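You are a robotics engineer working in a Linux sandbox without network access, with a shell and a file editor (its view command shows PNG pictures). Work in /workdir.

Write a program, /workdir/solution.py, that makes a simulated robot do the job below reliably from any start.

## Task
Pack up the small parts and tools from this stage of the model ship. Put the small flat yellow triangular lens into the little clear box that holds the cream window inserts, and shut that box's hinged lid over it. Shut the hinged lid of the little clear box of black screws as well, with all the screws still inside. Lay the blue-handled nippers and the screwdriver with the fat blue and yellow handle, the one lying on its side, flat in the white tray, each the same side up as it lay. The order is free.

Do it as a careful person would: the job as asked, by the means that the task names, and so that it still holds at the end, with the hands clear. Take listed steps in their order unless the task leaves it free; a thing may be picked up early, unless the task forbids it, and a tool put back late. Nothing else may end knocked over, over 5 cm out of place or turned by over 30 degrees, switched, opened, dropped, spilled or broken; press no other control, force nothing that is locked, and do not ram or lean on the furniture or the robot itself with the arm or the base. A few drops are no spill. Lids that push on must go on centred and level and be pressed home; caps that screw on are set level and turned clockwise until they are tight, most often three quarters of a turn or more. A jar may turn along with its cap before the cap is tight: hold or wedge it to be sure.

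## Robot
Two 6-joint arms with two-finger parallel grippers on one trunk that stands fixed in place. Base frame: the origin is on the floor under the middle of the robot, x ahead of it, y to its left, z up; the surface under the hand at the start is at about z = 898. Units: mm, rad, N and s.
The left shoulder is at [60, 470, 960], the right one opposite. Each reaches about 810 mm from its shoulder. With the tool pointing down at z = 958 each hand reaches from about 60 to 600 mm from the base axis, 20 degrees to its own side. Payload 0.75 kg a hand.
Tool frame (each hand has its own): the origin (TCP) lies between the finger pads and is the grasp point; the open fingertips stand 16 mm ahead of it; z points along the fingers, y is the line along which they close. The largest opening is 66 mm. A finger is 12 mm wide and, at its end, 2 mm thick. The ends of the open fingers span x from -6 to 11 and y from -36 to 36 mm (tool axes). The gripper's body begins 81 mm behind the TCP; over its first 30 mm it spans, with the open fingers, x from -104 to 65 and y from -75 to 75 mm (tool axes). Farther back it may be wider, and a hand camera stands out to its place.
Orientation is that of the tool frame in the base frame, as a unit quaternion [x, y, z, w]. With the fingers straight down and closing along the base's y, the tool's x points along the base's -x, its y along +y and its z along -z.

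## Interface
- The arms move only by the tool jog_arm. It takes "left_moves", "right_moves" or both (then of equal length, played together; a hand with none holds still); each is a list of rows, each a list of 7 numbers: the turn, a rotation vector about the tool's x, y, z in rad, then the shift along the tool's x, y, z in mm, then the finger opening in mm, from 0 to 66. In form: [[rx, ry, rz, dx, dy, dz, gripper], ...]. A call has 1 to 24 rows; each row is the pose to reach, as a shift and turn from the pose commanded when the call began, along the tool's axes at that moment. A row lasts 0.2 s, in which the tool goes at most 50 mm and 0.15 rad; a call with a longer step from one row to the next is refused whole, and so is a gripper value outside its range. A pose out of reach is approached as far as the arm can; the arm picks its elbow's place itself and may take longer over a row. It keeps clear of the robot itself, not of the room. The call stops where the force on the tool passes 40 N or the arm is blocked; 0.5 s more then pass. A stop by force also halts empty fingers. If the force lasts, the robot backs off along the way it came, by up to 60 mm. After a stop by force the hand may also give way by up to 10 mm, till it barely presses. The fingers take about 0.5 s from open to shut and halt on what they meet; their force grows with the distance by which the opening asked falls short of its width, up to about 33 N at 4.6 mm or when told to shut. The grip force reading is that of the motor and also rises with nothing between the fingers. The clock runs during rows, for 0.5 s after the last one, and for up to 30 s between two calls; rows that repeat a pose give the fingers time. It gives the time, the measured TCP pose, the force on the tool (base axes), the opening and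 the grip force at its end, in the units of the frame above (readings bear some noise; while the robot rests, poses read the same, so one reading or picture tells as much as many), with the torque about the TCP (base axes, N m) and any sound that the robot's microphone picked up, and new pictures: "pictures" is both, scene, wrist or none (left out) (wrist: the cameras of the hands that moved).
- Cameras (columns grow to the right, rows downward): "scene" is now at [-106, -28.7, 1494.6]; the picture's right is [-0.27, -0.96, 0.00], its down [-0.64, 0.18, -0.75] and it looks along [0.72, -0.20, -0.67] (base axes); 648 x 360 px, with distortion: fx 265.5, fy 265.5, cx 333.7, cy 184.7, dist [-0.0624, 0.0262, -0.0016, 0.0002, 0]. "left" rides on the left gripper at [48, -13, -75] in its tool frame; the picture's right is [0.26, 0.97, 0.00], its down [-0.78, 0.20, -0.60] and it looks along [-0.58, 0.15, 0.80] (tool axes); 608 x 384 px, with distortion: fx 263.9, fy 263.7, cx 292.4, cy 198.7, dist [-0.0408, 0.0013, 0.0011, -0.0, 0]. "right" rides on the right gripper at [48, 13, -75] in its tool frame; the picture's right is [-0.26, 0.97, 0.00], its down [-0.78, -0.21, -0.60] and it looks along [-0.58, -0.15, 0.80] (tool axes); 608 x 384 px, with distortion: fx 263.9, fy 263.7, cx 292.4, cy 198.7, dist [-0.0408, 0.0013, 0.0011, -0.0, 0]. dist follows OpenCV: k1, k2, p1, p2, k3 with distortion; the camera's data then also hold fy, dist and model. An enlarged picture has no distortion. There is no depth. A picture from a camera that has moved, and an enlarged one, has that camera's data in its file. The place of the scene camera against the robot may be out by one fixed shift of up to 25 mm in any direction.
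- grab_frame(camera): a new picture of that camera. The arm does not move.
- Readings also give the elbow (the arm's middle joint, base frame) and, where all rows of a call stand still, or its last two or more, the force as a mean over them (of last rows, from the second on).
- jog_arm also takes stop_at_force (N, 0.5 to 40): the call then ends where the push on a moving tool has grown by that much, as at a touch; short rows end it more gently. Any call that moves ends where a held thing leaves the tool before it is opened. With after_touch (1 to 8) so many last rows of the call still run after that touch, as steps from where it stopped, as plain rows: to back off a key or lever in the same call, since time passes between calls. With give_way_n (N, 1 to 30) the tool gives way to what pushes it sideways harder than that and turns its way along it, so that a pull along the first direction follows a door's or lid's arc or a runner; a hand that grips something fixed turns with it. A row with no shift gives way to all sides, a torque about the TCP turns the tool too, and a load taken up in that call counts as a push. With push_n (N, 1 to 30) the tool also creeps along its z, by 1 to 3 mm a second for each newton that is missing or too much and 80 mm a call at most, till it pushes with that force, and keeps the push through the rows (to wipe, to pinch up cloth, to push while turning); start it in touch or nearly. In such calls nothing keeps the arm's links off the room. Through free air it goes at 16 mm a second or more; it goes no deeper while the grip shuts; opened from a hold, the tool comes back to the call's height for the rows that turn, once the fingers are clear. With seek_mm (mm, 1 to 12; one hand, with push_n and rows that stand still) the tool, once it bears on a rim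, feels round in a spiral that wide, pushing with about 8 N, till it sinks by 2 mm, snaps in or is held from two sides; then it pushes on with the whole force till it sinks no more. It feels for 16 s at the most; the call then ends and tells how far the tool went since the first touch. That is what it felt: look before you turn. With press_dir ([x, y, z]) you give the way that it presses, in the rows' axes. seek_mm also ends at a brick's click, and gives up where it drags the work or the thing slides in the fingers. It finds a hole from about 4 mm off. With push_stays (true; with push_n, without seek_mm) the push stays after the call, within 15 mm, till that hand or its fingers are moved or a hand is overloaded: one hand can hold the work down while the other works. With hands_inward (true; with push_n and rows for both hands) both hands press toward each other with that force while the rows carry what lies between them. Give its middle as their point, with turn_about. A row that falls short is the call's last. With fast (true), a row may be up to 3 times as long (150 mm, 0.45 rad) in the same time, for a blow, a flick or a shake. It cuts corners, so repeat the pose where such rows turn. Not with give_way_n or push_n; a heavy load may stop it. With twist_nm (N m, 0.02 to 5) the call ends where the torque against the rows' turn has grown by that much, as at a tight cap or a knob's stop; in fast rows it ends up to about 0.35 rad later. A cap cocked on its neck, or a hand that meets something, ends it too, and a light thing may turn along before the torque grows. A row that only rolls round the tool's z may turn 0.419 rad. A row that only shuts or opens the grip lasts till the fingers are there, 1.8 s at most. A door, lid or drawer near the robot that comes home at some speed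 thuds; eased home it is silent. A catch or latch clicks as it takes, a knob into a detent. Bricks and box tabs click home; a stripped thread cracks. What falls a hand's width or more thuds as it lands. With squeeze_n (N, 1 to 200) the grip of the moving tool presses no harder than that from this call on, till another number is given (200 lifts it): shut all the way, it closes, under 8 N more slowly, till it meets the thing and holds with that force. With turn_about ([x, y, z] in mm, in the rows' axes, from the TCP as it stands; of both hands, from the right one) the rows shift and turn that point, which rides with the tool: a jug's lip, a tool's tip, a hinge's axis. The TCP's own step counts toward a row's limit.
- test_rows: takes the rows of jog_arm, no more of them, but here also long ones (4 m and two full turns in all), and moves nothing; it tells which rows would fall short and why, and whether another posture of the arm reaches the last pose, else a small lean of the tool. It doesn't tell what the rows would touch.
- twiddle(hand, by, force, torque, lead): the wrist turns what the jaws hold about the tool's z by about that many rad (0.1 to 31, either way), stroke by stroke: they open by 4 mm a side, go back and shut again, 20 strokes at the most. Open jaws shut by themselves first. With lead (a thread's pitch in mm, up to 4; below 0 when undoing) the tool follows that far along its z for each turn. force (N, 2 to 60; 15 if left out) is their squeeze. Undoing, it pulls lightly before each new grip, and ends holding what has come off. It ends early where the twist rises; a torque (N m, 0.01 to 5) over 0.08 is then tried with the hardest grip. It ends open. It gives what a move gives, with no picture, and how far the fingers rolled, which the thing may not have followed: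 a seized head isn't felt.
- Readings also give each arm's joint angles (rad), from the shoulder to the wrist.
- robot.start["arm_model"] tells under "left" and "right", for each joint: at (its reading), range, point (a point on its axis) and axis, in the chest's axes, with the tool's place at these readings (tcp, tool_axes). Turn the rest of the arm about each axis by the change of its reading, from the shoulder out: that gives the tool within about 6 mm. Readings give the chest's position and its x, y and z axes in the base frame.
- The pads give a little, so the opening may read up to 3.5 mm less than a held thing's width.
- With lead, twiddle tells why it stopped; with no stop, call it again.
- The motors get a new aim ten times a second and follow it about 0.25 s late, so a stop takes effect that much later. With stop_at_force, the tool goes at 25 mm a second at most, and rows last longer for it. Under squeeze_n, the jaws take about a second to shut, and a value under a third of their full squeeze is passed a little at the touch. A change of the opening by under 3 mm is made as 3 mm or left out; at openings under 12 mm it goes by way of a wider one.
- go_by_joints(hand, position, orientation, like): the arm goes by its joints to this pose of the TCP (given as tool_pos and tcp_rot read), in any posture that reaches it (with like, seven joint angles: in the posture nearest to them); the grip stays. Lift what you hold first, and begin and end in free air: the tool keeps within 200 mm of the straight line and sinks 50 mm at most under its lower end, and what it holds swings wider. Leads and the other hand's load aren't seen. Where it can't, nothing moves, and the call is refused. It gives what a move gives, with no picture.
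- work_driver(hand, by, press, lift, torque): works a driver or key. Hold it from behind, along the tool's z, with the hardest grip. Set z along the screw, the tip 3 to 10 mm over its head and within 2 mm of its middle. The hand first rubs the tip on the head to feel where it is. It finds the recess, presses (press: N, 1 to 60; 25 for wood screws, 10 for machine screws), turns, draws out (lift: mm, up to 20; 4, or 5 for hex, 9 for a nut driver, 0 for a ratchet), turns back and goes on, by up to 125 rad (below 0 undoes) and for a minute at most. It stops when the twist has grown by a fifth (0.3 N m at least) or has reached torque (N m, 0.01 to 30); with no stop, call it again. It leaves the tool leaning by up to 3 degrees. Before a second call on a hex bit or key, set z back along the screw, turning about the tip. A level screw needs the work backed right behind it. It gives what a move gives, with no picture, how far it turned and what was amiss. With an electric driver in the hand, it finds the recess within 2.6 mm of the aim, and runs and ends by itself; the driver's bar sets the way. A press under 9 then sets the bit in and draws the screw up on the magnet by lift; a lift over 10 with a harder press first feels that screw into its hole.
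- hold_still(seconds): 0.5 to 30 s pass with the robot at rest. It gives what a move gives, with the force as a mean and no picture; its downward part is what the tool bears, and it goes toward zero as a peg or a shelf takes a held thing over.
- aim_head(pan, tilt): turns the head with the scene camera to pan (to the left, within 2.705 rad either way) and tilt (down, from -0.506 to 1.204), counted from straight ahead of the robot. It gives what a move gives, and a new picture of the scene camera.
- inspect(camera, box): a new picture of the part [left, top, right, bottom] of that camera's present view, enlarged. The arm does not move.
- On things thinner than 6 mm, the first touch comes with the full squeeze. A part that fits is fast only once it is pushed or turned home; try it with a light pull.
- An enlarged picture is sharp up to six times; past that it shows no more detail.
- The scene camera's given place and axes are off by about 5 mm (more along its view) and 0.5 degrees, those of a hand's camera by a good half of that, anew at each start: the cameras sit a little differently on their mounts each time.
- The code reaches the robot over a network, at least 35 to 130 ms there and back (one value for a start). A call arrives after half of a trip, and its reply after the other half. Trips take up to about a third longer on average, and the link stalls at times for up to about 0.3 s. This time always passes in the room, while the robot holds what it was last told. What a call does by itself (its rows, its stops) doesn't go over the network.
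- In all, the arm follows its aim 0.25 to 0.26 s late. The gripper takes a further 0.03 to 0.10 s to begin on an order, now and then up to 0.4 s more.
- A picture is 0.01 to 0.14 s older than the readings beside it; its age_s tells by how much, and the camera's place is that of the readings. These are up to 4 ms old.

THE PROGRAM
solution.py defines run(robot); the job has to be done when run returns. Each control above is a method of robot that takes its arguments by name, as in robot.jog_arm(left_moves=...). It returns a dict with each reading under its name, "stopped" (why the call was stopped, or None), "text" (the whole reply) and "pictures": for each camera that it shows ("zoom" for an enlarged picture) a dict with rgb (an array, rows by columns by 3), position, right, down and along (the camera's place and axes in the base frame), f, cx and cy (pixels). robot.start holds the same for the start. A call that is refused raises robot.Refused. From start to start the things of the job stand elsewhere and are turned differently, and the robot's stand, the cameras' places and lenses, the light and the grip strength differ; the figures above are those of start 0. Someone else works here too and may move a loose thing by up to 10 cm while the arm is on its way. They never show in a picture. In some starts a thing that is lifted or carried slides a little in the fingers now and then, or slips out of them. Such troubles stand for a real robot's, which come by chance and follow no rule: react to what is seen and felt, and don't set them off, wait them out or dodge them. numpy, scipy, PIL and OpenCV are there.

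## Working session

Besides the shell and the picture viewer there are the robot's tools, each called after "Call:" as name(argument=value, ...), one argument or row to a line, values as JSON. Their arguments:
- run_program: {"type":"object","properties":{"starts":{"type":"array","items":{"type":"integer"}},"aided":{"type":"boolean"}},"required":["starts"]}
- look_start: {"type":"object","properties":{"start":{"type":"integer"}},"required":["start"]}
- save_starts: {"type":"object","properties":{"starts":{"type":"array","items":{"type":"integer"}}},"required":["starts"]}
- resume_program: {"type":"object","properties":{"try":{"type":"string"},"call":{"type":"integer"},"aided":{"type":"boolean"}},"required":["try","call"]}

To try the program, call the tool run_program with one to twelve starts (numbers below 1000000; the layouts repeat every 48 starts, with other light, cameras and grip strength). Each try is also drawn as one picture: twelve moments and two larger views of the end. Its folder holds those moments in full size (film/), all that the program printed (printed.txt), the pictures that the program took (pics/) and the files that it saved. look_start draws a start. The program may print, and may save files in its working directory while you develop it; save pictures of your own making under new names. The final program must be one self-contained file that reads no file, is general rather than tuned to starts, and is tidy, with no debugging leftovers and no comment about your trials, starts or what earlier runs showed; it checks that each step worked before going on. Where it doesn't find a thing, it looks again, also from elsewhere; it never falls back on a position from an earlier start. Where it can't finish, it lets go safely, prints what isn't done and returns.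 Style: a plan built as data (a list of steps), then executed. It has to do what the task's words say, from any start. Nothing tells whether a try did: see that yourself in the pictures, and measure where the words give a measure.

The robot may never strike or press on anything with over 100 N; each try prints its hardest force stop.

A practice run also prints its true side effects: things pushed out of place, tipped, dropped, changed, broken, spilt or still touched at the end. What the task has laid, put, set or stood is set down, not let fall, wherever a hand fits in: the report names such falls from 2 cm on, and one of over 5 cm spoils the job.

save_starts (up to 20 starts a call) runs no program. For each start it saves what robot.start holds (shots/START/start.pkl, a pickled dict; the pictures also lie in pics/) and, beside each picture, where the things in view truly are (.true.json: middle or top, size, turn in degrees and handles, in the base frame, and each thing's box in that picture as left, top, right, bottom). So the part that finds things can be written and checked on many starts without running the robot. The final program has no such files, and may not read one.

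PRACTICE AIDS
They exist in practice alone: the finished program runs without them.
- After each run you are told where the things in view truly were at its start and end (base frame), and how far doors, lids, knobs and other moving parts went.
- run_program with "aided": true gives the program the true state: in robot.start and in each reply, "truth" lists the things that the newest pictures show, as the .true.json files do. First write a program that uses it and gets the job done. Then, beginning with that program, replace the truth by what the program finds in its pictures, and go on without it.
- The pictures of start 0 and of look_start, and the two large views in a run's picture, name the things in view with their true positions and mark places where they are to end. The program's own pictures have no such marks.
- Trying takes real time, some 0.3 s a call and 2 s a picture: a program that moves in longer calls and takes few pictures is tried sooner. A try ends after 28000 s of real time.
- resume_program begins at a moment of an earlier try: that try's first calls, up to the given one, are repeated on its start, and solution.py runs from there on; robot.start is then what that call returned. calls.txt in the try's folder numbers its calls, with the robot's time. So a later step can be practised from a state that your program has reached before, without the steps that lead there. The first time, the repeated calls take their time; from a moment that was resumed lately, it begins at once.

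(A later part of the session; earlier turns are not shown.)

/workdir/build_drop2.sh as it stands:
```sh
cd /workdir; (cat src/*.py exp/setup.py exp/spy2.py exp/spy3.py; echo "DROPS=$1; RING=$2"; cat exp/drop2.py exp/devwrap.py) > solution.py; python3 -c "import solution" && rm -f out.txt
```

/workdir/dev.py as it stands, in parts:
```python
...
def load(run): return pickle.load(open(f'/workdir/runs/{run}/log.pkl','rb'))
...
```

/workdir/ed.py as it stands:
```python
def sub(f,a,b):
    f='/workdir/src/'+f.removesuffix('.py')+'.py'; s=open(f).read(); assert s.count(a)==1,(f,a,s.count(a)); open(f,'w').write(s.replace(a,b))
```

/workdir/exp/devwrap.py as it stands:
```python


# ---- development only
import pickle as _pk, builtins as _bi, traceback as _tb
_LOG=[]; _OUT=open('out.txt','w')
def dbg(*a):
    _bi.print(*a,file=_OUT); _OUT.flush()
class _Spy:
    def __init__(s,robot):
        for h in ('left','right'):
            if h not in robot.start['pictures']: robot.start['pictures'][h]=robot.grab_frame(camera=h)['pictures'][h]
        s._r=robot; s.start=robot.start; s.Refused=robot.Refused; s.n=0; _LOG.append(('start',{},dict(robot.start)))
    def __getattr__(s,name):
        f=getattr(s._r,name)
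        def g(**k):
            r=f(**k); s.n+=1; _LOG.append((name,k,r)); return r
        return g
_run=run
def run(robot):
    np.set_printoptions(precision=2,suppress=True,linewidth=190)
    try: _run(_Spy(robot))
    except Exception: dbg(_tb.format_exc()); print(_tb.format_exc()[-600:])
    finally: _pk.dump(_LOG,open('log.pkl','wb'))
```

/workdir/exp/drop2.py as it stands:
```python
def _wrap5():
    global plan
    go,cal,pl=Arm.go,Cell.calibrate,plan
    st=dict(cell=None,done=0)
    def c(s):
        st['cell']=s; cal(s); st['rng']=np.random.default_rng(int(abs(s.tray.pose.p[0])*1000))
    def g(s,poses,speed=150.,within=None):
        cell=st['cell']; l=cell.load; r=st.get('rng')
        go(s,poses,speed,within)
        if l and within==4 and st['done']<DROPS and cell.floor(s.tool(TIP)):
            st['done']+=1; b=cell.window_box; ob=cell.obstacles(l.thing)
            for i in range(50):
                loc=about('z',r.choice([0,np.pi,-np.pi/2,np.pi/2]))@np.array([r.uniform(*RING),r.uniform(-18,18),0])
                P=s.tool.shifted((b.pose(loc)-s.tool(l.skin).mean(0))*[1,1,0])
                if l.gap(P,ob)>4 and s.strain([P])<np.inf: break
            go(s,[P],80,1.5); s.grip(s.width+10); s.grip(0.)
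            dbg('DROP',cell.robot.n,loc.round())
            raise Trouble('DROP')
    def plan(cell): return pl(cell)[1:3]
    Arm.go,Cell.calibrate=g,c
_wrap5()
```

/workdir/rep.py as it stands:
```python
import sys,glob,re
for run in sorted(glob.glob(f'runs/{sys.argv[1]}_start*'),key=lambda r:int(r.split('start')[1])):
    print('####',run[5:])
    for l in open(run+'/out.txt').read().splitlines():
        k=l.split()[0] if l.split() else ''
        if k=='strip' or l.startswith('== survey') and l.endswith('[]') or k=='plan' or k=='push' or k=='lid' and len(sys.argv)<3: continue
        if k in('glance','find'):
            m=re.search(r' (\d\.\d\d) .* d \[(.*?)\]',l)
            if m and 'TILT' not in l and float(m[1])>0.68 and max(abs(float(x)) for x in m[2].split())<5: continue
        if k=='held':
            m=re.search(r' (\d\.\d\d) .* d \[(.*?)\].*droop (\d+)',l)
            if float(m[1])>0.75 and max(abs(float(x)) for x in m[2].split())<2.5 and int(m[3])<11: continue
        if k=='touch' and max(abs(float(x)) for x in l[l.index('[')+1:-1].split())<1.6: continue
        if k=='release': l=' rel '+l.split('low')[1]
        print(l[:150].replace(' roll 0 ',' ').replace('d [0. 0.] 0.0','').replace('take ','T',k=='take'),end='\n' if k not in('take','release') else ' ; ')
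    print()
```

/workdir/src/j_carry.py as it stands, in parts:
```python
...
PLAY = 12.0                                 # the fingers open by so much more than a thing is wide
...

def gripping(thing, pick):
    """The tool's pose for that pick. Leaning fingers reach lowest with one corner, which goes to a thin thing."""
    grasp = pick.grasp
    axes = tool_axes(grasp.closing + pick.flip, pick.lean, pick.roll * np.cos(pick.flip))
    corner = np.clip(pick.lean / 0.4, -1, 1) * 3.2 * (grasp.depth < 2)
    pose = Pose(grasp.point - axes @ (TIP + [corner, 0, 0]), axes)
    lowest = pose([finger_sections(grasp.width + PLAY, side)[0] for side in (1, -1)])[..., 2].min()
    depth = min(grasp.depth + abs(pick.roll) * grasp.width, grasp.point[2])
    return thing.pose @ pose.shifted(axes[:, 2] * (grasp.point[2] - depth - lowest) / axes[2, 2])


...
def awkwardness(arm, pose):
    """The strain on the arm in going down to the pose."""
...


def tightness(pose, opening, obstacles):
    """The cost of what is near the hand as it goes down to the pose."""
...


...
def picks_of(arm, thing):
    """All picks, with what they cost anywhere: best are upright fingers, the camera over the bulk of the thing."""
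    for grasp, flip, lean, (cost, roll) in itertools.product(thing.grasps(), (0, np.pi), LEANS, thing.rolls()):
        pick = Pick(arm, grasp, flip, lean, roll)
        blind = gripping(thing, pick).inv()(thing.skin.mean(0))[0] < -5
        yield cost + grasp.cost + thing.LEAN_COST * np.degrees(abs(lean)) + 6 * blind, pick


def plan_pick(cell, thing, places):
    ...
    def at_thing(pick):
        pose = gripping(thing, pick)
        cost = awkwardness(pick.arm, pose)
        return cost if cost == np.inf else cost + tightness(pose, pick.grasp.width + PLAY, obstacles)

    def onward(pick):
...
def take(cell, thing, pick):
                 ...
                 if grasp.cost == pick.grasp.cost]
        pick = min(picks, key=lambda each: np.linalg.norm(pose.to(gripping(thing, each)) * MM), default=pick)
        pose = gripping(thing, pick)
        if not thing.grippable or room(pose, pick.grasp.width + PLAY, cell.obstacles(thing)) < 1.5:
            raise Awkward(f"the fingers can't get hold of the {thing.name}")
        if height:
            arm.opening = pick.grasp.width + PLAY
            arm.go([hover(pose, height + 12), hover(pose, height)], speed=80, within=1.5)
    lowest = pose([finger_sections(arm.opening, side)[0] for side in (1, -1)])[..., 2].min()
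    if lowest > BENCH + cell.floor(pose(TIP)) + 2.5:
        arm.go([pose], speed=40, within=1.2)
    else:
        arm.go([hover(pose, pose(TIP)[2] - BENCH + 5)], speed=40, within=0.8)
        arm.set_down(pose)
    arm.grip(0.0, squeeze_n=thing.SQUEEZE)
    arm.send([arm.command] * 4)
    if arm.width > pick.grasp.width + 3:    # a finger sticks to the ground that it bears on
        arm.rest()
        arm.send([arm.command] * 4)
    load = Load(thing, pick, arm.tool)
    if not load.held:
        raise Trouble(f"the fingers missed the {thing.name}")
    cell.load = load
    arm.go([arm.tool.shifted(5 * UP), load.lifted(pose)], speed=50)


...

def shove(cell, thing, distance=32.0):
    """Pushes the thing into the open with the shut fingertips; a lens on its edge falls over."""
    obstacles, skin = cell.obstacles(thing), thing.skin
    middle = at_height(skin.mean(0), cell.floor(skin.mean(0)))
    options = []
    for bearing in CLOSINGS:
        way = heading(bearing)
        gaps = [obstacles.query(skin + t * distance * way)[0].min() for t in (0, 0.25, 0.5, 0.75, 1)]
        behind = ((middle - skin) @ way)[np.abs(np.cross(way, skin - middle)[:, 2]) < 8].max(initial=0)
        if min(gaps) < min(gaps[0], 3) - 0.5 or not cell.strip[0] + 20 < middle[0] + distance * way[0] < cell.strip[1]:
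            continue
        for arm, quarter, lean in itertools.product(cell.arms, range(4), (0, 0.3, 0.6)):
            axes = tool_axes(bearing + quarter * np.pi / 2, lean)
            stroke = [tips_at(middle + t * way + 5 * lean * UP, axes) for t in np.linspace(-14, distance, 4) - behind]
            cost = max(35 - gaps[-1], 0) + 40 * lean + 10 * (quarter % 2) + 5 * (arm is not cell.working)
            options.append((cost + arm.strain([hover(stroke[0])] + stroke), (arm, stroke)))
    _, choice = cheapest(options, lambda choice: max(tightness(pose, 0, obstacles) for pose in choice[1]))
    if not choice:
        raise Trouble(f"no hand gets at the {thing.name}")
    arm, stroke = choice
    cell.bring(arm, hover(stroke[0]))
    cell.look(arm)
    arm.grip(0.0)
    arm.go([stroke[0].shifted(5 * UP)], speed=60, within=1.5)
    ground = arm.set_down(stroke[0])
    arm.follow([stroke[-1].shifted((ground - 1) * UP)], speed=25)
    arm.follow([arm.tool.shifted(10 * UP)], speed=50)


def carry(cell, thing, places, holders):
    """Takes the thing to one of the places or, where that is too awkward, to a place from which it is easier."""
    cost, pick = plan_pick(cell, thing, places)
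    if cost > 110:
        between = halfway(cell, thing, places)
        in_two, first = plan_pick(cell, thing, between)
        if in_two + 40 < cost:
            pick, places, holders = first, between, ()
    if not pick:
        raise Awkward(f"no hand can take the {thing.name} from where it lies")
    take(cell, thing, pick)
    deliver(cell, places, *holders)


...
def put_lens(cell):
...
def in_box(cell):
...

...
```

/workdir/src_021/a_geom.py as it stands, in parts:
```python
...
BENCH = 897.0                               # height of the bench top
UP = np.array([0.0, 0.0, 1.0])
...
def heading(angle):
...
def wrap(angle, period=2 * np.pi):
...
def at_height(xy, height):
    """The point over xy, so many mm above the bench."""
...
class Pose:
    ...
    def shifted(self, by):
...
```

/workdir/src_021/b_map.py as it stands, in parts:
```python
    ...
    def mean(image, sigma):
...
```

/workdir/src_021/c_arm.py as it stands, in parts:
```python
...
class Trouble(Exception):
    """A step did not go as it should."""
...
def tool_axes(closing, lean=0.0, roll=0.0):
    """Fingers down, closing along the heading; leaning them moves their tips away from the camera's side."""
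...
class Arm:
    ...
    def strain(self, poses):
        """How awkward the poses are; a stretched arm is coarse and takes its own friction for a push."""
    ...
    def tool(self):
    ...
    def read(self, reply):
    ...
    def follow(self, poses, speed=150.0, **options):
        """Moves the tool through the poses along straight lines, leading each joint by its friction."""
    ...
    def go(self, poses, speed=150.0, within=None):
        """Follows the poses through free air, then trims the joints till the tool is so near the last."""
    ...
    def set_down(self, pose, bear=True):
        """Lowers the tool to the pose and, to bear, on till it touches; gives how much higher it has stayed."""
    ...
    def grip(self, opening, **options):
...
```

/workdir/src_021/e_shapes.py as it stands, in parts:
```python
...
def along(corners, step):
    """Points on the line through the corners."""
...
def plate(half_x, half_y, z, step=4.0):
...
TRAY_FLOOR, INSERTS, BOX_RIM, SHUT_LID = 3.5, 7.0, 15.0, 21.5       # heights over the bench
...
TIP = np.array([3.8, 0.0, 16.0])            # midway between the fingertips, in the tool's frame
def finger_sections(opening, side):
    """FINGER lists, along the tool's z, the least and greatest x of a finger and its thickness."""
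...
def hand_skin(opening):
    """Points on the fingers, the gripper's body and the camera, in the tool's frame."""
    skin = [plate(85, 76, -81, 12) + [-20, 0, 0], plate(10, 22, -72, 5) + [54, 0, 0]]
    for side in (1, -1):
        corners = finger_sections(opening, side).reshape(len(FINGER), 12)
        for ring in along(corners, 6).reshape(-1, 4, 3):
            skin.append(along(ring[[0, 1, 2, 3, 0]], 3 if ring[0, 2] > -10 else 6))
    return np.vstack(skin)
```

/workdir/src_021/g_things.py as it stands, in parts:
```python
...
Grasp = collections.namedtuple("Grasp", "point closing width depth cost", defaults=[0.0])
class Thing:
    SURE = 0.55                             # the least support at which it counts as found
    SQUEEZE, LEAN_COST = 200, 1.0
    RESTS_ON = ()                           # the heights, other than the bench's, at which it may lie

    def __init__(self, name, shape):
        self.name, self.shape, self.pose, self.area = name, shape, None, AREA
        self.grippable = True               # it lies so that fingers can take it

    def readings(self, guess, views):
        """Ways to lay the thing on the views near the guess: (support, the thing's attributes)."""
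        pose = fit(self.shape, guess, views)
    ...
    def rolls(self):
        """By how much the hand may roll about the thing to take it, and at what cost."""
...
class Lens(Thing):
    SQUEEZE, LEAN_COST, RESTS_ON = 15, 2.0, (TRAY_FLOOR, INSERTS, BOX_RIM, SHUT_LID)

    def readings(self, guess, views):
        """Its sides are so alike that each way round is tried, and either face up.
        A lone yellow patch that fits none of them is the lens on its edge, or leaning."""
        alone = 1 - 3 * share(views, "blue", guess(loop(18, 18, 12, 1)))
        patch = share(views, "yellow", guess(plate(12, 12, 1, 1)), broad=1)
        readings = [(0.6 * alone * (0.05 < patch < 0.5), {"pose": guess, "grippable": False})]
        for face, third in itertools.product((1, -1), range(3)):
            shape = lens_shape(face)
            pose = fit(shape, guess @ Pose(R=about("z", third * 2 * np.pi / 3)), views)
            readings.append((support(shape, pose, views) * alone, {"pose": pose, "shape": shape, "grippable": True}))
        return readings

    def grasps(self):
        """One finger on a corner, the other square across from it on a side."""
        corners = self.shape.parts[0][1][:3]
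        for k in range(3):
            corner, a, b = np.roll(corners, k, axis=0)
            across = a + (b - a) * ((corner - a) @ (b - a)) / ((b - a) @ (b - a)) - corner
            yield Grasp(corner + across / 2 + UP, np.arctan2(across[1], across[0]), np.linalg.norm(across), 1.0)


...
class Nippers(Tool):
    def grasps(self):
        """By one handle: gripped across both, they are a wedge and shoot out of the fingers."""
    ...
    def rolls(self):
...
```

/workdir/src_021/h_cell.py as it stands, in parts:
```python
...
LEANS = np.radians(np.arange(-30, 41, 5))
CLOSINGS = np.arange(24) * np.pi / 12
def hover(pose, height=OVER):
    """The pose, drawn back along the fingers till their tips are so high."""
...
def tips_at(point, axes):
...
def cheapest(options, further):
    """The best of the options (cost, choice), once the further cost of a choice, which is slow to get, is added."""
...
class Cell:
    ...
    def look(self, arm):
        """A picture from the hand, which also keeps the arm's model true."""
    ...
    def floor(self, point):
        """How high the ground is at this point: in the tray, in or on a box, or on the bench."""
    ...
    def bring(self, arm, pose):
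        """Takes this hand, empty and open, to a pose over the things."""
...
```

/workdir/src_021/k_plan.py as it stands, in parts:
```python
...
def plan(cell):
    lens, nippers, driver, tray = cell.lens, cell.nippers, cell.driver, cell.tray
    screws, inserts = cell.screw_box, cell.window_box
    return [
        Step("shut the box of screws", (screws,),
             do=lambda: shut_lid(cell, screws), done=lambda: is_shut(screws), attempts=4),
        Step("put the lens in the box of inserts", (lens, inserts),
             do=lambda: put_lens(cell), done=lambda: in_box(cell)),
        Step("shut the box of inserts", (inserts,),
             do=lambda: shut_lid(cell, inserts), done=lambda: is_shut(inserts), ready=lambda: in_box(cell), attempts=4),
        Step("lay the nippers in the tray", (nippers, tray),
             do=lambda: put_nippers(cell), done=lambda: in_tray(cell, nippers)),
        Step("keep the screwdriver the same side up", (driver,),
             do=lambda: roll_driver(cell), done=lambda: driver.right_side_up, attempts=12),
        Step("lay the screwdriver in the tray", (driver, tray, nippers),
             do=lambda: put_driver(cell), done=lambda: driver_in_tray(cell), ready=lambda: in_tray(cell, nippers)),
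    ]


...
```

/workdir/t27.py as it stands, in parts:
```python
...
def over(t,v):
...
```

```bash
cd /workdir && python3 - <<'E'
from ed import sub
sub('e_shapes','''    """Points on the fingers, the gripper's body and the camera, in the tool's frame."""
    skin = [plate(85, 76, -81, 12) + [-20, 0, 0], plate(10, 22, -72, 5) + [54, 0, 0]]
''','''    """Points on the fingers, between their tips, on the gripper's body and the camera, in the tool's frame."""
    skin = [plate(85, 76, -81, 12) + [-20, 0, 0], plate(10, 22, -72, 5) + [54, 0, 0]]
    skin += [along([(TIP[0], -opening / 2, z), (TIP[0], opening / 2, z)], 1.5) for z in (10, 12)]
''')
sub('g_things','''    SQUEEZE, LEAN_COST = 200, 1.0
''','''    SQUEEZE, LEAN_COST, LEAST_LEAN = 200, 1.0, -1.0
''')
sub('g_things','''        self.grippable = True               # it lies so that fingers can take it
''','''        self.grippable = True               # it lies so that fingers can take it
        self.missed = []                    # the headings along which they have closed on it in vain
''')
sub('g_things','''    SQUEEZE, LEAN_COST, RESTS_ON = 15, 2.0, (TRAY_FLOOR, INSERTS, BOX_RIM, SHUT_LID)
''','''    SQUEEZE, LEAN_COST, LEAST_LEAN = 15, 2.0, -0.2
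    RESTS_ON = (TRAY_FLOOR, INSERTS, BOX_RIM, SHUT_LID)
''')
sub('g_things','''            yield Grasp(corner + across / 2 + UP, np.arctan2(across[1], across[0]), np.linalg.norm(across), 1.0)
''','''            closing = np.arctan2(across[1], across[0])
            misses = sum(abs(wrap(self.pose.yaw + closing - missed, np.pi)) < 0.3 for missed in self.missed)
            yield Grasp(corner + across / 2 + UP, closing, np.linalg.norm(across), 1.0, 20.0 * misses)
''')
sub('j_carry','''    for grasp, flip, lean, (cost, roll) in itertools.product(thing.grasps(), (0, np.pi), LEANS, thing.rolls()):
''','''    leans = LEANS[LEANS > thing.LEAST_LEAN]
    for grasp, flip, lean, (cost, roll) in itertools.product(thing.grasps(), (0, np.pi), leans, thing.rolls()):
''')
sub('j_carry','''        pose = gripping(thing, pick)
        cost = awkwardness(pick.arm, pose)
        return cost if cost == np.inf else cost + tightness(pose, pick.grasp.width + PLAY, obstacles)
''','''        pose, opening = gripping(thing, pick), pick.grasp.width + PLAY
        nearest = fingertips(pose, opening)[..., 0].max(1).min()        # a finger off the bench catches on its edge
        cost = awkwardness(pick.arm, pose) + 3 * max(cell.strip[0] - nearest, 0)
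        return cost if cost == np.inf else cost + tightness(pose, opening, obstacles)
''')
sub('j_carry','''    lowest = pose([finger_sections(grasp.width + PLAY, side)[0] for side in (1, -1)])[..., 2].min()
''','''    lowest = fingertips(pose, grasp.width + PLAY)[..., 2].min()
''')
sub('j_carry','''    lowest = pose([finger_sections(arm.opening, side)[0] for side in (1, -1)])[..., 2].min()
    if lowest > BENCH''','''    if fingertips(pose, arm.opening)[..., 2].min() > BENCH''')
sub('j_carry','''def gripping(thing, pick):''','''def fingertips(pose, opening):
    """The corners of the end of each finger."""
    return pose([finger_sections(opening, side)[0] for side in (1, -1)])


def gripping(thing, pick):''')
sub('j_carry','''    if not load.held:
        raise Trouble(f"the fingers missed the {thing.name}")
    cell.load = load
''','''    if not load.held:
        thing.missed.append(thing.pose.yaw + pick.grasp.closing)
        raise Trouble(f"the fingers missed the {thing.name}")
    cell.load, thing.missed = load, []
''')
s=open('src/j_carry.py').read()
a=s.index('def shove('); b=s.index('def carry(')
s=s[:a]+'''def shove(cell, thing, distance=35.0):
    """Moves the thing into the open with the shut fingertips, which push it or, if it is a flat lens, draw it
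    along under them. A lens on its edge falls over."""
    obstacles, skin = cell.obstacles(thing), thing.skin
    flat = thing is cell.lens and thing.grippable
    middle = at_height(skin.mean(0), cell.floor(skin.mean(0)) + 2 * flat)
    options = []
    for bearing in CLOSINGS:
        way = heading(bearing)
        gaps = [obstacles.query(skin + t * distance * way)[0].min() for t in (0, 0.25, 0.5, 0.75, 1)]
        behind = ((middle - skin) @ way)[np.abs(np.cross(way, skin - middle)[:, 2]) < 8].max(initial=0)
        end = middle[0] + distance * way[0]
        if min(gaps) < min(gaps[0], 3) - 0.5 or not cell.strip[0] + 20 < end < max(cell.strip[1], middle[0] + 1):
            continue
        for arm, quarter, lean in itertools.product(cell.arms, range(4), (-0.15, 0, 0.3, 0.6)):
            axes = tool_axes(bearing + quarter * np.pi / 2, lean)
            steps = np.linspace(3, distance + 3, 4) if flat else np.linspace(-14, distance, 4) - behind
            stroke = [tips_at(middle + t * way + 5 * abs(lean) * UP, axes) for t in steps]
            cost = max(35 - gaps[-1], 0) + 40 * abs(lean) + 10 * (quarter % 2) * (not flat) + 5 * (arm is not cell.working)
            options.append((cost + arm.strain([hover(stroke[0])] + stroke), (arm, stroke)))
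    _, choice = cheapest(options, lambda choice: max(tightness(pose, 0, obstacles) for pose in choice[1]))
    if not choice:
        raise Trouble(f"no hand gets at the {thing.name}")
    arm, stroke = choice
    cell.bring(arm, hover(stroke[0]))
    cell.look(arm)
    arm.grip(0.0)
    arm.go([hover(stroke[0], 30), hover(stroke[0], stroke[0](TIP)[2] - BENCH + 5)], speed=60, within=1.2)
    ground = arm.set_down(stroke[0])
    arm.follow([stroke[-1].shifted((ground - 1 - flat) * UP)], speed=25)
    arm.follow([arm.tool.shifted(10 * UP)], speed=50)


'''+s[b:]
open('src/j_carry.py','w').write(s)
sub('k_plan','''do=lambda: put_lens(cell), done=lambda: in_box(cell)),''','''do=lambda: put_lens(cell), done=lambda: in_box(cell), attempts=14),''')
E
cat t22.py; time python3 t22.py 'range(0,36,3)' | cut -c1-150
```

```text
# planner over the known layouts, from the true poses
from dev import *
import dev,subprocess,re
class R:
    def __init__(s,st): s.start=st
rows=subprocess.run('python3 summ.py',shell=True,capture_output=True,text=True).stdout.splitlines()[:36]
def cell_for(k):
    c=Cell(R(pickle.load(open(f'shots/{k}/start.pkl','rb')))); f=[[float(x) for x in re.findall(r'-?\d+',p[2:])] for p in rows[k][2:].split('|')[:5]]
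    L,W,N,S,D=f; L=L or [400,30,0]
    P=lambda v:lying(v[0],v[1],np.radians(v[2]))
    c.lens.pose=P(L); c.window_box.pose=P(W); c.nippers.pose=P(N)@Pose([-45,-22,0]); c.driver.pose=P(D)
    c.tray.pose=lying(D[0]+109,D[1]-90,0); c.screw_box.pose=lying(D[0]+69,D[1]+60,-np.pi/2)
    c.window_box.angle=c.screw_box.angle=np.radians(105); c.missing=[]; c.strip=c.tray.pose.p[0]+np.array([-203,65])
    return c
def fake_take(c,th,pk):
    pose=gripping(th,pk); c.load=Load(th,pk,pose); c.start=pose; out.append('%s %s%+.0f'%(th.name[:3],pk.arm.name[0],np.degrees(pk.lean))+('R' if pk.roll else ''))
def fake_deliver(c,places,*h):
    l=c.load; cost,(pose,way)=plan_place(l,c.start,places,c.obstacles(l.thing)); P=pose@l.hold
    l.thing.pose=l.thing.laid(P,c.floor)
    high=max(w(l.skin)[:,2].min() for w in way)-BENCH
    out.append('(%.0f%s%s)'%(cost,'' if h else ' relay %d,%d'%tuple(l.thing.skin.mean(0)[:2]),' HIGH' if high>45 else ''))
def fake_shove(c,t): out.append('SHOVE')
dev.take,dev.deliver,dev.shove=fake_take,fake_deliver,fake_shove
if __name__=='__main__':
  for k in eval(sys.argv[1]):
    c=cell_for(k); out=[]; t0=time.time()
    try:
        for st in plan(c):
            if 'keep' in st.name: continue
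            if st.name.startswith('shut'):
                b=c.screw_box if 'screws' in st.name else c.window_box
                a,ax=plan_push(c,b); out.append('lid %s%.0f'%(a.name[0],np.degrees(np.arccos(min(1,-ax[2,2]))))); b.angle=0.; continue
            for i in range(3):
                st.do()
                if st.done(): break
            else: out.append('LOOP')
    except Trouble as e: out.append('FAIL '+str(e))
    print(k,' '.join(out),'%.0fs'%(time.time()-t0),flush=True)
0 lid r20 yel l+0 (30) lid l25 nip r+15 (4) scr r+0 (0) 6s
3 lid r25 yel r+30 (54) lid r20 nip r+25 (2) scr r+0 (0) 31s
6 lid r25 yel l+0 (5) lid l0 nip r+25 (2) scr r+0 (0) 2s
9 lid r25 yel l+0 (16) lid l0 nip r+25 (2) scr r+0 (0) 4s
12 lid r15 yel l+0 (15) lid l0 nip r+15 (2) scr r+0 (3) 5s
15 lid r25 yel l+0 (5) lid l0 nip r+25R (2) scr r+0 (0) 2s
18 lid r25 yel l+0 (44) lid l20 nip r+35 (2) scr r+5 (4) 8s
21 lid r35 yel l+0 (7) lid l0 nip l+40 (34 relay 337,30) nip r-15 (3) scr r+10 (6) 5s
24 lid r25 yel l+10 (21) lid l5 nip r+30 (2) scr r+0 (0) 13s
27 lid r25 yel l+0 (21) lid l0 nip r+40 (7) scr r+5 (4) 13s
30 lid r20 yel l+0 (32) lid l20 nip r+40 (5) scr r+0 (4) 6s
33 lid r25 yel l+10 (11) lid l0 nip l+10 (25 relay 337,0) nip r-10 (2) scr r+5 (4) 4s
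real	1m40.666s
user	1m38.704s
sys	0m0.137s
```

```bash
cd /workdir && grep -n "^DROPS" runs/021_start96/solution.py; sh build_drop2.sh 2 "(27,34)"
```

```text
1812:DROPS=4; RING=(19,33)
```

Call:
run_program(
  starts=[96,104,105,111,99,114],
)

```text
start 96: the program ran to its end; ended at 443 s after 272 calls; force stops 0; side effects: none; picture: runs/023_start96/film.png
truly, at the start (base frame, mm): yellow lens middle [396.0, 116.0, 898.0], turned 36.0 degrees; window box middle [477.0, 83.0, 905.0], turned 158.0 degrees; window box lid middle [463.0, 47.0, 939.0], turned to 105.0 degrees (shut 0.0, open 150.0); screw box lid middle [477.0, -110.0, 938.0], turned to 105.0 degrees (shut 0.0, open 178.0); sprue nippers middle [560.0, -130.0, 902.0], turned -90.0 degrees; parts tray top [480.0, -260.0, 900.0], turned 0.0 degrees; cross-head screwdriver middle [371.0, -170.0, 910.0], turned -17.0 degrees; screw box middle [440.0, -110.0, 905.0], turned -90.0 degrees; window insert middle [458.0, 75.0, 903.0], turned -28.0 degrees; parts tray middle [480.0, -260.0, 907.0], turned 0.0 degrees; window insert middle [468.0, 100.0, 903.0], turned -78.0 degrees; window insert middle [470.0, 70.0, 903.0], turned -63.0 degrees; window insert middle [477.0, 85.0, 903.0], turned -113.0 degrees; window insert middle [481.0, 97.0, 903.0], turned -27.0 degrees; nipper handle middle [515.0, -139.0, 901.0], turned to -0.0 degrees (shut 0.0, open 16.0); strip of black tape middle [599.0, -261.0, 900.0], turned -90.0 degrees
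truly, at the end (base frame, mm): yellow lens middle [473.0, 95.0, 905.0], turned 103.0 degrees; window box middle [476.0, 87.0, 905.0], turned 156.0 degrees; window box lid middle [476.0, 87.0, 916.0], turned to -0.0 degrees (shut 0.0, open 150.0); screw box lid middle [477.0, -110.0, 938.0], turned to 105.0 degrees (shut 0.0, open 178.0); sprue nippers middle [560.0, -130.0, 902.0], turned -90.0 degrees; parts tray top [480.0, -260.0, 900.0], turned 0.0 degrees; cross-head screwdriver middle [371.0, -170.0, 910.0], turned -17.0 degrees; bridge deck middle [398.0, 613.0, 907.0], turned -90.0 degrees; parts tray middle [480.0, -260.0, 907.0], turned 0.0 degrees; small screw middle [423.0, -126.0, 903.0], turned 139.0 degrees; water bottle cap middle [400.0, 810.0, 1051.0], turned -90.0 degrees; small screw middle [432.0, -126.0, 903.0], turned -31.0 degrees; small screw middle [424.0, -118.0, 903.0], turned -78.0 degrees; model holder stand middle [610.0, -542.0, 930.0], turned -90.0 degrees; small screw middle [440.0, -126.0, 903.0], turned -60.0 degrees; small screw middle [431.0, -118.0, 903.0], turned 148.0 degrees
truly, parts that move: window box lid turns from 0 (shut) to 150 (open) degrees: 105 at the start, -0 to 105 on the way, -0 at the end; screw box lid turns from 0 (shut) to 178 (open) degrees: 105 at the start, 105 to 105 on the way, 105 at the end; nipper handle turns from 0 (shut) to 16 (open) degrees: -0 at the start, -0 to -0 on the way, -0 at the end; work light key slides from 0 (shut) to 1 (open) mm: -0 at the start, -0 to -0 on the way, -0 at the end; remote number 8 key slides from 0 (shut) to 1 (open) mm: -0 at the start, -0 to -0 on the way, -0 at the end; tweezers leg turns from 0 (shut) to 5 (open) degrees: -0 at the start, -0 to -0 on the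 way, -0 at the end; remote number 7 key slides from 0 (shut) to 1 (open) mm: -0 at the start, -0 to -0 on the way, -0 at the end; remote number 5 key slides from 0 (shut) to 1 (open) mm: -0 at the start, -0 to -0 on the way, -0 at the end
put the lens in the box of inserts: DROP
put the lens in the box of inserts: DROP
put the lens in the box of inserts: the left hand was held up: stopped in row 3 (left hand): the held thing left the tool; the commanded pose is now the measured one
put the lens in the box of inserts: the left hand was held up: stopped in row 3 (left hand): the held thing left the tool; the commanded pose is now the measured one

start 104: the program ran to its end; ended at 402 s after 241 calls; force stops 0; side effects: none; picture: runs/023_start104/film.png
truly, at the start (base frame, mm): yellow lens middle [406.0, 73.0, 898.0], turned 10.0 degrees; window box middle [506.0, 202.0, 905.0], turned -32.0 degrees; window box lid middle [526.0, 235.0, 939.0], turned to 105.0 degrees (shut 0.0, open 150.0); screw box lid middle [477.0, -60.0, 938.0], turned to 105.0 degrees (shut 0.0, open 178.0); sprue nippers middle [465.0, 74.0, 901.0], turned 77.0 degrees; parts tray top [480.0, -210.0, 900.0], turned 0.0 degrees; cross-head screwdriver middle [371.0, -120.0, 910.0], turned -17.0 degrees; screw box middle [440.0, -60.0, 905.0], turned -90.0 degrees; parts tray middle [480.0, -210.0, 907.0], turned 0.0 degrees; nipper handle middle [511.0, 73.0, 901.0], turned to -0.0 degrees (shut 0.0, open 16.0); strip of black tape middle [599.0, -211.0, 900.0], turned -90.0 degrees; tweezers middle [646.0, 80.0, 905.0], turned -21.0 degrees; tweezers leg middle [641.0, 88.0, 905.0], turned to -0.0 degrees (shut 0.0, open 5.0); phone middle [645.0, 243.0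, 906.0], turned -96.0 degrees
truly, at the end (base frame, mm): yellow lens middle [499.0, 199.0, 905.0], turned -170.0 degrees; window box middle [506.0, 199.0, 905.0], turned -33.0 degrees; window box lid middle [506.0, 199.0, 916.0], turned to -0.0 degrees (shut 0.0, open 150.0); screw box lid middle [477.0, -60.0, 938.0], turned to 105.0 degrees (shut 0.0, open 178.0); sprue nippers middle [445.0, 100.0, 901.0], turned 62.0 degrees; parts tray top [480.0, -210.0, 900.0], turned 0.0 degrees; cross-head screwdriver middle [371.0, -120.0, 910.0], turned -17.0 degrees; bridge deck middle [398.0, 663.0, 907.0], turned -90.0 degrees; metal ship frame middle [385.0, -730.0, 903.0], turned -90.0 degrees; window insert middle [492.0, 206.0, 903.0], turned 70.0 degrees; window insert middle [487.0, 194.0, 903.0], turned 135.0 degrees; window insert middle [516.0, 211.0, 903.0], turned 106.0 degrees; parts tray middle [480.0, -210.0, 907.0], turned 0.0 degrees; window insert middle [499.0, 186.0, 903.0], turned 141.0 degrees; pipette middle [593.0, 458.0, 905.0], turned 8.0 degrees; white charging plug middle [577.0, 519.0, 900.0], turned 180.0 degrees
truly, parts that move: window box lid turns from 0 (shut) to 150 (open) degrees: 105 at the start, -0 to 105 on the way, -0 at the end; screw box lid turns from 0 (shut) to 178 (open) degrees: 105 at the start, 105 to 105 on the way, 105 at the end; nipper handle turns from 0 (shut) to 16 (open) degrees: -0 at the start, -0 to -0 on the way, -0 at the end; tweezers leg turns from 0 (shut) to 5 (open) degrees: -0 at the start, -0 to -0 on the way, -0 at the end
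put the lens in the box of inserts: DROP
no hand can take the yellow lens from where it lies
put the lens in the box of inserts: DROP

start 105: the program ran to its end; ended at 536 s after 314 calls; force stops 0; side effects: none; picture: runs/023_start105/film.png
truly, at the start (base frame, mm): yellow lens middle [293.0, 61.0, 898.0], turned 10.0 degrees; window box middle [397.0, 78.0, 905.0], turned -23.0 degrees; window box lid middle [412.0, 113.0, 939.0], turned to 105.0 degrees (shut 0.0, open 150.0); screw box lid middle [427.0, -10.0, 938.0], turned to 105.0 degrees (shut 0.0, open 178.0); sprue nippers middle [510.0, -30.0, 902.0], turned -90.0 degrees; parts tray top [430.0, -160.0, 900.0], turned 0.0 degrees; cross-head screwdriver middle [321.0, -70.0, 910.0], turned -17.0 degrees; window insert middle [383.0, 83.0, 903.0], turned 80.0 degrees; window insert middle [379.0, 70.0, 903.0], turned 144.0 degrees; window insert middle [390.0, 97.0, 903.0], turned 109.0 degrees; window insert middle [397.0, 76.0, 903.0], turned 65.0 degrees; window insert middle [393.0, 64.0, 903.0], turned 151.0 degrees; window insert middle [405.0, 91.0, 903.0], turned 115.0 degrees; window insert middle [405.0, 60.0, 903.0], turned 100.0 degrees; screw box middle [390.0, -10.0, 905.0], turned -90.0 degrees; window insert middle [410.0, 70.0, 903.0], turned 104.0 degrees
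truly, at the end (base frame, mm): yellow lens middle [400.0, 77.0, 905.0], turned 27.0 degrees; window box middle [394.0, 77.0, 905.0], turned -23.0 degrees; window box lid middle [394.0, 77.0, 916.0], turned to -0.0 degrees (shut 0.0, open 150.0); screw box lid middle [427.0, -10.0, 938.0], turned to 105.1 degrees (shut 0.0, open 178.0); sprue nippers middle [510.0, -30.0, 902.0], turned -90.0 degrees; parts tray top [430.0, -160.0, 900.0], turned 0.0 degrees; cross-head screwdriver middle [321.0, -70.0, 910.0], turned -17.0 degrees; port frame screw middle [254.0, -636.0, 913.0], turned to 0.0 degrees (shut 0.0, open 3240.0); metal ship frame middle [335.0, -680.0, 903.0], turned -90.0 degrees; starboard frame screw middle [254.0, -724.0, 913.0], turned to 0.0 degrees (shut 0.0, open 3240.0); bridge deck middle [348.0, 713.0, 907.0], turned -90.0 degrees; model holder stand middle [560.0, -442.0, 930.0], turned -90.0 degrees; pipette middle [543.0, 508.0, 905.0], turned 8.0 degrees; black pigment tub middle [534.0, -589.0, 922.0], turned -90.0 degrees; parts tray middle [430.0, -160.0, 907.0], turned 0.0 degrees; cable clip middle [557.0, 405.0, 906.0], turned -62.0 degrees
truly, parts that move: window box lid turns from 0 (shut) to 150 (open) degrees: 105 at the start, -0 to 105 on the way, -0 at the end; screw box lid turns from 0 (shut) to 178 (open) degrees: 105 at the start, 105 to 105.1 on the way, 105.1 at the end; nipper handle turns from 0 (shut) to 16 (open) degrees: -0 at the start, -0 to -0 on the way, -0 at the end; work light key slides from 0 (shut) to 1 (open) mm: -0 at the start, -0 to -0 on the way, -0 at the end; port frame screw turns from 0 (shut) to 3240 (open) degrees: 0 at the start, 0 to 0 on the way, 0 at the end; starboard frame screw turns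 from 0 (shut) to 3240 (open) degrees: 0 at the start, 0 to 0 on the way, 0 at the end
put the lens in the box of inserts: DROP
put the lens in the box of inserts: DROP
no hand can take the yellow lens from where it lies
put the lens in the box of inserts: the yellow lens slipped out of the fingers
no hand can take the yellow lens from where it lies

start 111: the program ran to its end; ended at 477 s after 294 calls; force stops 0; side effects: none; picture: runs/023_start111/film.png
truly, at the start (base frame, mm): yellow lens middle [232.0, 155.0, 898.0], turned -40.0 degrees; window box middle [428.0, 136.0, 905.0], turned 0.0 degrees; window box lid middle [428.0, 174.0, 939.0], turned to 105.0 degrees (shut 0.0, open 150.0); screw box lid middle [427.0, -10.0, 938.0], turned to 105.0 degrees (shut 0.0, open 178.0); sprue nippers middle [482.0, -9.0, 901.0], turned -94.0 degrees; parts tray top [430.0, -160.0, 900.0], turned 0.0 degrees; cross-head screwdriver middle [321.0, -70.0, 910.0], turned -17.0 degrees; window insert middle [414.0, 151.0, 903.0], turned 132.0 degrees; screw box middle [390.0, -10.0, 905.0], turned -90.0 degrees; window insert middle [413.0, 135.0, 903.0], turned 103.0 degrees; window insert middle [415.0, 122.0, 903.0], turned 167.0 degrees; window insert middle [430.0, 151.0, 903.0], turned 138.0 degrees; window insert middle [428.0, 134.0, 903.0], turned 88.0 degrees; window insert middle [429.0, 122.0, 903.0], turned 174.0 degrees; window insert middle [443.0, 150.0, 903.0], turned 173.0 degrees; window insert middle [443.0, 134.0, 903.0], turned 127.0 degrees
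truly, at the end (base frame, mm): yellow lens middle [434.0, 136.0, 905.0], turned 42.0 degrees; window box middle [428.0, 133.0, 905.0], turned 0.0 degrees; window box lid middle [428.0, 133.0, 916.0], turned to -0.0 degrees (shut 0.0, open 150.0); screw box lid middle [427.0, -10.0, 938.0], turned to 105.0 degrees (shut 0.0, open 178.0); sprue nippers middle [482.0, -9.0, 901.0], turned -94.0 degrees; parts tray top [430.0, -160.0, 900.0], turned 0.0 degrees; cross-head screwdriver middle [321.0, -70.0, 910.0], turned -17.0 degrees; port frame screw middle [254.0, -636.0, 913.0], turned to 0.0 degrees (shut 0.0, open 3240.0); metal ship frame middle [335.0, -680.0, 903.0], turned -90.0 degrees; starboard frame screw middle [254.0, -724.0, 913.0], turned to 0.0 degrees (shut 0.0, open 3240.0); model holder stand middle [560.0, -442.0, 930.0], turned -90.0 degrees; bridge deck middle [348.0, 713.0, 907.0], turned -90.0 degrees; black pigment tub middle [534.0, -589.0, 922.0], turned -90.0 degrees; pipette middle [543.0, 508.0, 905.0], turned 8.0 degrees; parts tray middle [430.0, -160.0, 907.0], turned 0.0 degrees; cable clip middle [557.0, 405.0, 906.0], turned -62.0 degrees
truly, parts that move: window box lid turns from 0 (shut) to 150 (open) degrees: 105 at the start, -0 to 105 on the way, -0 at the end; screw box lid turns from 0 (shut) to 178 (open) degrees: 105 at the start, 105 to 105 on the way, 105 at the end; nipper handle turns from 0 (shut) to 16 (open) degrees: -0 at the start, -0 to -0 on the way, -0 at the end; tweezers leg turns from 0 (shut) to 5 (open) degrees: -0 at the start, -0 to -0 on the way, -0 at the end; work light key slides from 0 (shut) to 1 (open) mm: -0 at the start, -0 to -0 on the way, -0 at the end; port frame screw turns from 0 (shut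) to 3240 (open) degrees: 0 at the start, 0 to 0 on the way, 0 at the end; starboard frame screw turns from 0 (shut) to 3240 (open) degrees: 0 at the start, 0 to 0 on the way, 0 at the end
put the lens in the box of inserts: DROP
no hand can take the yellow lens from where it lies
put the lens in the box of inserts: the left hand was held up: stopped in row 5 (left hand): the held thing left the tool; the commanded pose is now the measured one
put the lens in the box of inserts: DROP

start 99: the program ran to its end; ended at 381 s after 220 calls; force stops 0; side effects: none; picture: runs/023_start99/film.png
truly, at the start (base frame, mm): yellow lens middle [475.0, -8.0, 898.0], turned 131.0 degrees; window box middle [372.0, 25.0, 905.0], turned -137.0 degrees; window box lid middle [398.0, -3.0, 939.0], turned to 105.0 degrees (shut 0.0, open 150.0); screw box lid middle [477.0, -60.0, 938.0], turned to 105.0 degrees (shut 0.0, open 178.0); sprue nippers middle [560.0, -80.0, 902.0], turned -90.0 degrees; parts tray top [480.0, -210.0, 900.0], turned 0.0 degrees; cross-head screwdriver middle [371.0, -120.0, 910.0], turned -17.0 degrees; window insert middle [353.0, 24.0, 903.0], turned -13.0 degrees; window insert middle [361.0, 35.0, 903.0], turned 38.0 degrees; window insert middle [360.0, 16.0, 903.0], turned -9.0 degrees; window insert middle [372.0, 44.0, 903.0], turned 31.0 degrees; window insert middle [371.0, 26.0, 903.0], turned -48.0 degrees; window insert middle [382.0, 36.0, 903.0], turned -33.0 degrees; window insert middle [371.0, 5.0, 903.0], turned 37.0 degrees; window insert middle [381.0, 13.0, 903.0], turned 2.0 degrees; window insert middle [392.0, 24.0, 903.0], turned -4.0 degrees
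truly, at the end (base frame, mm): yellow lens middle [362.0, 27.0, 905.0], turned 69.0 degrees; window box middle [369.0, 26.0, 905.0], turned -136.0 degrees; window box lid middle [369.0, 26.0, 916.0], turned to -0.0 degrees (shut 0.0, open 150.0); screw box lid middle [477.0, -60.0, 938.0], turned to 105.0 degrees (shut 0.0, open 178.0); sprue nippers middle [560.0, -80.0, 902.0], turned -90.0 degrees; parts tray top [480.0, -210.0, 900.0], turned 0.0 degrees; cross-head screwdriver middle [371.0, -120.0, 910.0], turned -17.0 degrees; bridge deck middle [398.0, 663.0, 907.0], turned -90.0 degrees; parts tray middle [480.0, -210.0, 907.0], turned 0.0 degrees; metal ship frame middle [385.0, -730.0, 903.0], turned -90.0 degrees; model holder stand middle [610.0, -492.0, 930.0], turned -90.0 degrees; pipette middle [593.0, 458.0, 905.0], turned 8.0 degrees
truly, parts that move: window box lid turns from 0 (shut) to 150 (open) degrees: 105 at the start, -0 to 105 on the way, -0 at the end; screw box lid turns from 0 (shut) to 178 (open) degrees: 105 at the start, 105 to 105 on the way, 105 at the end; nipper handle turns from 0 (shut) to 16 (open) degrees: -0 at the start, -0 to -0 on the way, -0 at the end
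put the lens in the box of inserts: DROP
put the lens in the box of inserts: DROP

start 114: the program ran to its end; ended at 348 s after 217 calls; force stops 0; side effects: none; picture: runs/023_start114/film.png
truly, at the start (base frame, mm): yellow lens middle [429.0, 130.0, 898.0], turned -4.0 degrees; window box middle [419.0, 33.0, 905.0], turned -55.0 degrees; window box lid middle [450.0, 55.0, 939.0], turned to 105.0 degrees (shut 0.0, open 150.0); screw box lid middle [477.0, -60.0, 938.0], turned to 105.0 degrees (shut 0.0, open 178.0); sprue nippers middle [518.0, -59.0, 901.0], turned 88.0 degrees; parts tray top [480.0, -210.0, 900.0], turned 0.0 degrees; cross-head screwdriver middle [371.0, -120.0, 910.0], turned -17.0 degrees; window insert middle [400.0, 35.0, 903.0], turned 113.0 degrees; window insert middle [409.0, 45.0, 903.0], turned 49.0 degrees; window insert middle [423.0, 53.0, 903.0], turned 78.0 degrees; window insert middle [418.0, 32.0, 903.0], turned 34.0 degrees; window insert middle [432.0, 40.0, 903.0], turned 84.0 degrees; screw box middle [440.0, -60.0, 905.0], turned -90.0 degrees; window insert middle [439.0, 29.0, 903.0], turned 119.0 degrees; parts tray middle [480.0, -210.0, 907.0], turned 0.0 degrees; nipper handle middle [564.0, -52.0, 903.0], turned to -0.0 degrees (shut 0.0, open 16.0)
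truly, at the end (base frame, mm): yellow lens middle [417.0, 28.0, 905.0], turned 1.0 degrees; window box middle [416.0, 29.0, 905.0], turned -54.0 degrees; window box lid middle [416.0, 29.0, 916.0], turned to -0.0 degrees (shut 0.0, open 150.0); screw box lid middle [477.0, -60.0, 938.0], turned to 105.0 degrees (shut 0.0, open 178.0); sprue nippers middle [518.0, -59.0, 901.0], turned 88.0 degrees; parts tray top [480.0, -210.0, 900.0], turned 0.0 degrees; cross-head screwdriver middle [371.0, -120.0, 910.0], turned -17.0 degrees; bridge deck middle [398.0, 663.0, 907.0], turned -90.0 degrees; parts tray middle [480.0, -210.0, 907.0], turned 0.0 degrees; metal ship frame middle [385.0, -730.0, 903.0], turned -90.0 degrees; pipette middle [593.0, 458.0, 905.0], turned 8.0 degrees; white charging plug middle [577.0, 519.0, 900.0], turned 180.0 degrees; model holder stand middle [610.0, -492.0, 930.0], turned -90.0 degrees
truly, parts that move: window box lid turns from 0 (shut) to 150 (open) degrees: 105 at the start, -0 to 105 on the way, -0 at the end; screw box lid turns from 0 (shut) to 178 (open) degrees: 105 at the start, 105 to 105 on the way, 105 at the end; nipper handle turns from 0 (shut) to 16 (open) degrees: -0 at the start, -0 to -0 on the way, -0 at the end; work light key slides from 0 (shut) to 1 (open) mm: -0 at the start, -0 to -0 on the way, -0 at the end; lamp remote key slides from 0 (shut) to 1 (open) mm: -0 at the start, -0 to -0 on the way, -0 at the end; tweezers leg turns from 0 (shut) to 5 (open) degrees: -0 at the start, -0 to -0 on the way, -0 at the end
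put the lens in the box of inserts: DROP
put the lens in the box of inserts: DROP
```

```bash
cd /workdir && python3 rep.py 023 | grep -v "find low lens 25 0.00\|inserts: DROP" | cut -c1-170
```

```text
#### 023_start96
T71 yellow lens left lean 0 flip 0 [ 4. -0.  1.] ; DROP 93 [34. -7.  0.]
 find low lens None 0.96 [434.4 107.1   0. ] 159 d [39.4 -3.9] 122.9   
T109 yellow lens left lean 5 flip 0 [2. 3. 1.] ;  held 131 0.67 w 16.1 d [-0.1  0.1 -0. ] [-0.   1.5 -0.1] droop 2
DROP 136 [  6. -29.   0.]
 find low lens None 0.96 [493.5 153.2   0. ] 96 d [59.6 46.1] -63.5   
T152 yellow lens left lean 10 flip 0 [-2.  3.  1.] ; !! put the lens in the box of inserts: the left hand was held up: stopped in row 3 (left hand): the held thing left t
T171 yellow lens left lean 10 flip 0 [-2.  3.  1.] ; !! put the lens in the box of inserts: the left hand was held up: stopped in row 3 (left hand): the held thing left t
T195 yellow lens left lean 10 flip 0 [-2.  3.  1.] ;  touch [-1.5  0.9 -2.3]
 rel  6.2 ;  find  inserts 25 0.60 [475.1  88.4   0. ] 156 d [-1.4  3. ] 0.0 lid 0  
 find  inserts None 0.61 [475.1  88.4   0. ] 156 d [ 0. -0.] -0.0 lid 0  

#### 023_start99
T71 yellow lens left lean 40 flip 3 [2. 3. 1.] ; DROP 96 [30. 13.  0.]
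 find low lens None 0.95 [340.1 -33.8   0. ] 179 d [-142.9  -19.9] -83.5   
T111 yellow lens right lean 0 flip 3 [-2.  3.  1.] ;  touch [1.9 0.5 0.9]
 held 132 0.69 w 16.1 d [-0.2  0.1  0. ] [-0.   8.  -0.2] droop 8
DROP 137 [ 16. -30.   0.]
 find low lens None 0.96 [323.5  43.5   0. ] 90 d [-16.2  76.8] -87.6   
T154 yellow lens left lean 0 flip 3 [ 3. -2.  1.] ;  rel  6.9 ; 
#### 023_start104
T71 yellow lens left lean 0 flip 0 [-2.  3.  1.] ; DROP 90 [-32.  -0.   0.]
 find low lens None 0.97 [478.6 225.6   0. ] 62 d [ 71.3 150.5] 50.6   
 find nippers 25 0.96 [445.9  57.6   0. ] 62 d [-32.4  24.7] -15.5   
!! no hand can take the yellow lens from where it lies
SHOVE 111 yellow lens
 find low lens 25 0.97 [452.8 239.6   0. ] -168 d [-24.3  14. ] 131.3   
T132 yellow lens left lean 0 flip 0 [ 4. -0.  1.] ; DROP 152 [ -1. -31.   0.]
 find low lens None 0.49 [452.5 239.2   0. ] 62    
== survey 169 missing ['yellow lens']
 find low lens None 0.88 [477.7 168.6   0. ] -134 d [ 25.2 -70.6] 163.8   
T172 yellow lens left lean 0 flip 3 [-2.  3.  1.] ;  glance low lens 20 0.65 [477.  168.7   0. ] -3 d [-0.6  0.1] 130.4   
 held 192 0.50 w 15.5 d [0. 0. 0.] [0. 0. 0.] droop 0
 held 195 0.50 w 15.5 d [0. 0. 0.] [0. 0. 0.] droop 0
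 held 198 0.50 w 15.5 d [0. 0. 0.] [0. 0. 0.] droop 0
 rel  7.1 ; 
#### 023_start105
T71 yellow lens left lean 0 flip 0 [-2.  3.  1.] ;  touch [ 0.7 -0.1 -2. ]
DROP 101 [33. 16.  0.]
 find low lens None 0.96 [460.9  64.3   0. ] -103 d [167.5   9. ] 115.0   
T118 yellow lens left lean 15 flip 0 [ 4. -0.  1.] ;  touch [ 0.1 -0.2 -2.4]
DROP 144 [ -2. -30.   0.]
 find low lens None 0.97 [375.4  25.3   0. ] -51 d [-85.3 -39.5] 51.2   
!! no hand can take the yellow lens from where it lies
SHOVE 164 yellow lens
 touch [ 0.4  0.  -2.1]
 find low lens 25 0.98 [365.2  26.1   0. ] -51 d [-9.3  1.2] 1.1   
T186 yellow lens left lean 20 flip 3 [2. 3. 1.] ;  touch [-0.1 -0.3 -1.9]
!! put the lens in the box of inserts: the yellow lens slipped out of the fingers
 find low lens 25 0.97 [373.8  25.9   0. ] -54 d [8.9 0.5] -3.4   
!! no hand can take the yellow lens from where it lies
SHOVE 217 yellow lens
 touch [-0.  -1.  -2.5]
 find low lens 25 0.97 [348.2  21.8   0. ] -67 d [-24.9  -3.5] -12.3   
T238 yellow lens left lean 10 flip 0 [ 4. -0.  1.] ;  touch [ 0.3  0.7 -2.2]
 rel  9.7 ;  find  inserts 25 0.62 [396.5  77.5   0. ] -23 d [-0.9  3.4] -0.4 lid 0  
 find  inserts None 0.65 [396.2  77.1   0. ] -23 d [-0.3 -0.5] 0.1 lid 0  

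#### 023_start111
T71 yellow lens left lean 0 flip 3 [ 3. -2.  1.] ; DROP 94 [30. 17.  0.]
 find low lens None 0.94 [476.4 149.8   0. ] 16 d [247.8   0.1] 55.6   
!! no hand can take the yellow lens from where it lies
SHOVE 115 yellow lens
 touch [ 0.9  0.5 -1.6]
 find low lens None 0.97 [477.3 242.1   0. ] 16 d [ 1.5 92.2] 0.1   
T142 yellow lens left lean 0 flip 0 [-2.  3.  1.] ; !! put the lens in the box of inserts: the left hand was held up: stopped in row 5 (left hand): the held thing left th
 find low lens None 0.96 [382.  152.4   0. ] -72 d [-94.5 -89. ] -88.1   
T180 yellow lens left lean -10 flip 3 [ 3. -2.  1.] ;  held 201 0.93 w 19.4 d [1.3 0.  0.5] [  0.1 -11.7  -0.1] droop 12
DROP 205 [ 15. -31.   0.]
 find low lens None 0.95 [425.3  52.2   0. ] -148 d [  44.2 -100.1] 152.3   
T223 yellow lens left lean 15 flip 0 [ 4. -0.  1.] ;  held 254 0.48 w 15.6 d [-1.1 -0.2  0.6] [-0.1  5.2 -0.4] droop 5
 rel  7.0 ; 
#### 023_start114
 find nippers None 0.65 [ 540.3 -101.6    0. ] 88    
T71 yellow lens left lean 5 flip 0 [2. 3. 1.] ;  held 88 0.63 w 15.5 d [-0.4 -0.   0. ] [ 0.  -0.1 -0.1] droop 0
DROP 94 [-28.  -7.   0.]
 find low lens None 0.96 [383.6  72.2   0. ] 117 d [-46.8 -57.1] 119.7   
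 ROLLED 12
T111 yellow lens left lean 5 flip 0 [-2.  3.  1.] ;  held 125 0.89 w 15.5 d [-2.5 -0.   0.2] [-0.  -0.4 -0.1] droop 0
DROP 130 [ -0. -31.   0.]
 find low lens None 0.97 [353.5  -8.2   0. ] 128 d [-29.9 -80.7] -120.6   
 ROLLED 12
T147 yellow lens left lean 15 flip 0 [2. 3. 1.] ;  touch [ 1.1 -0.9 -1.6]
 rel  6.9 ;  ROLLED 12
 ROLLED 12
```

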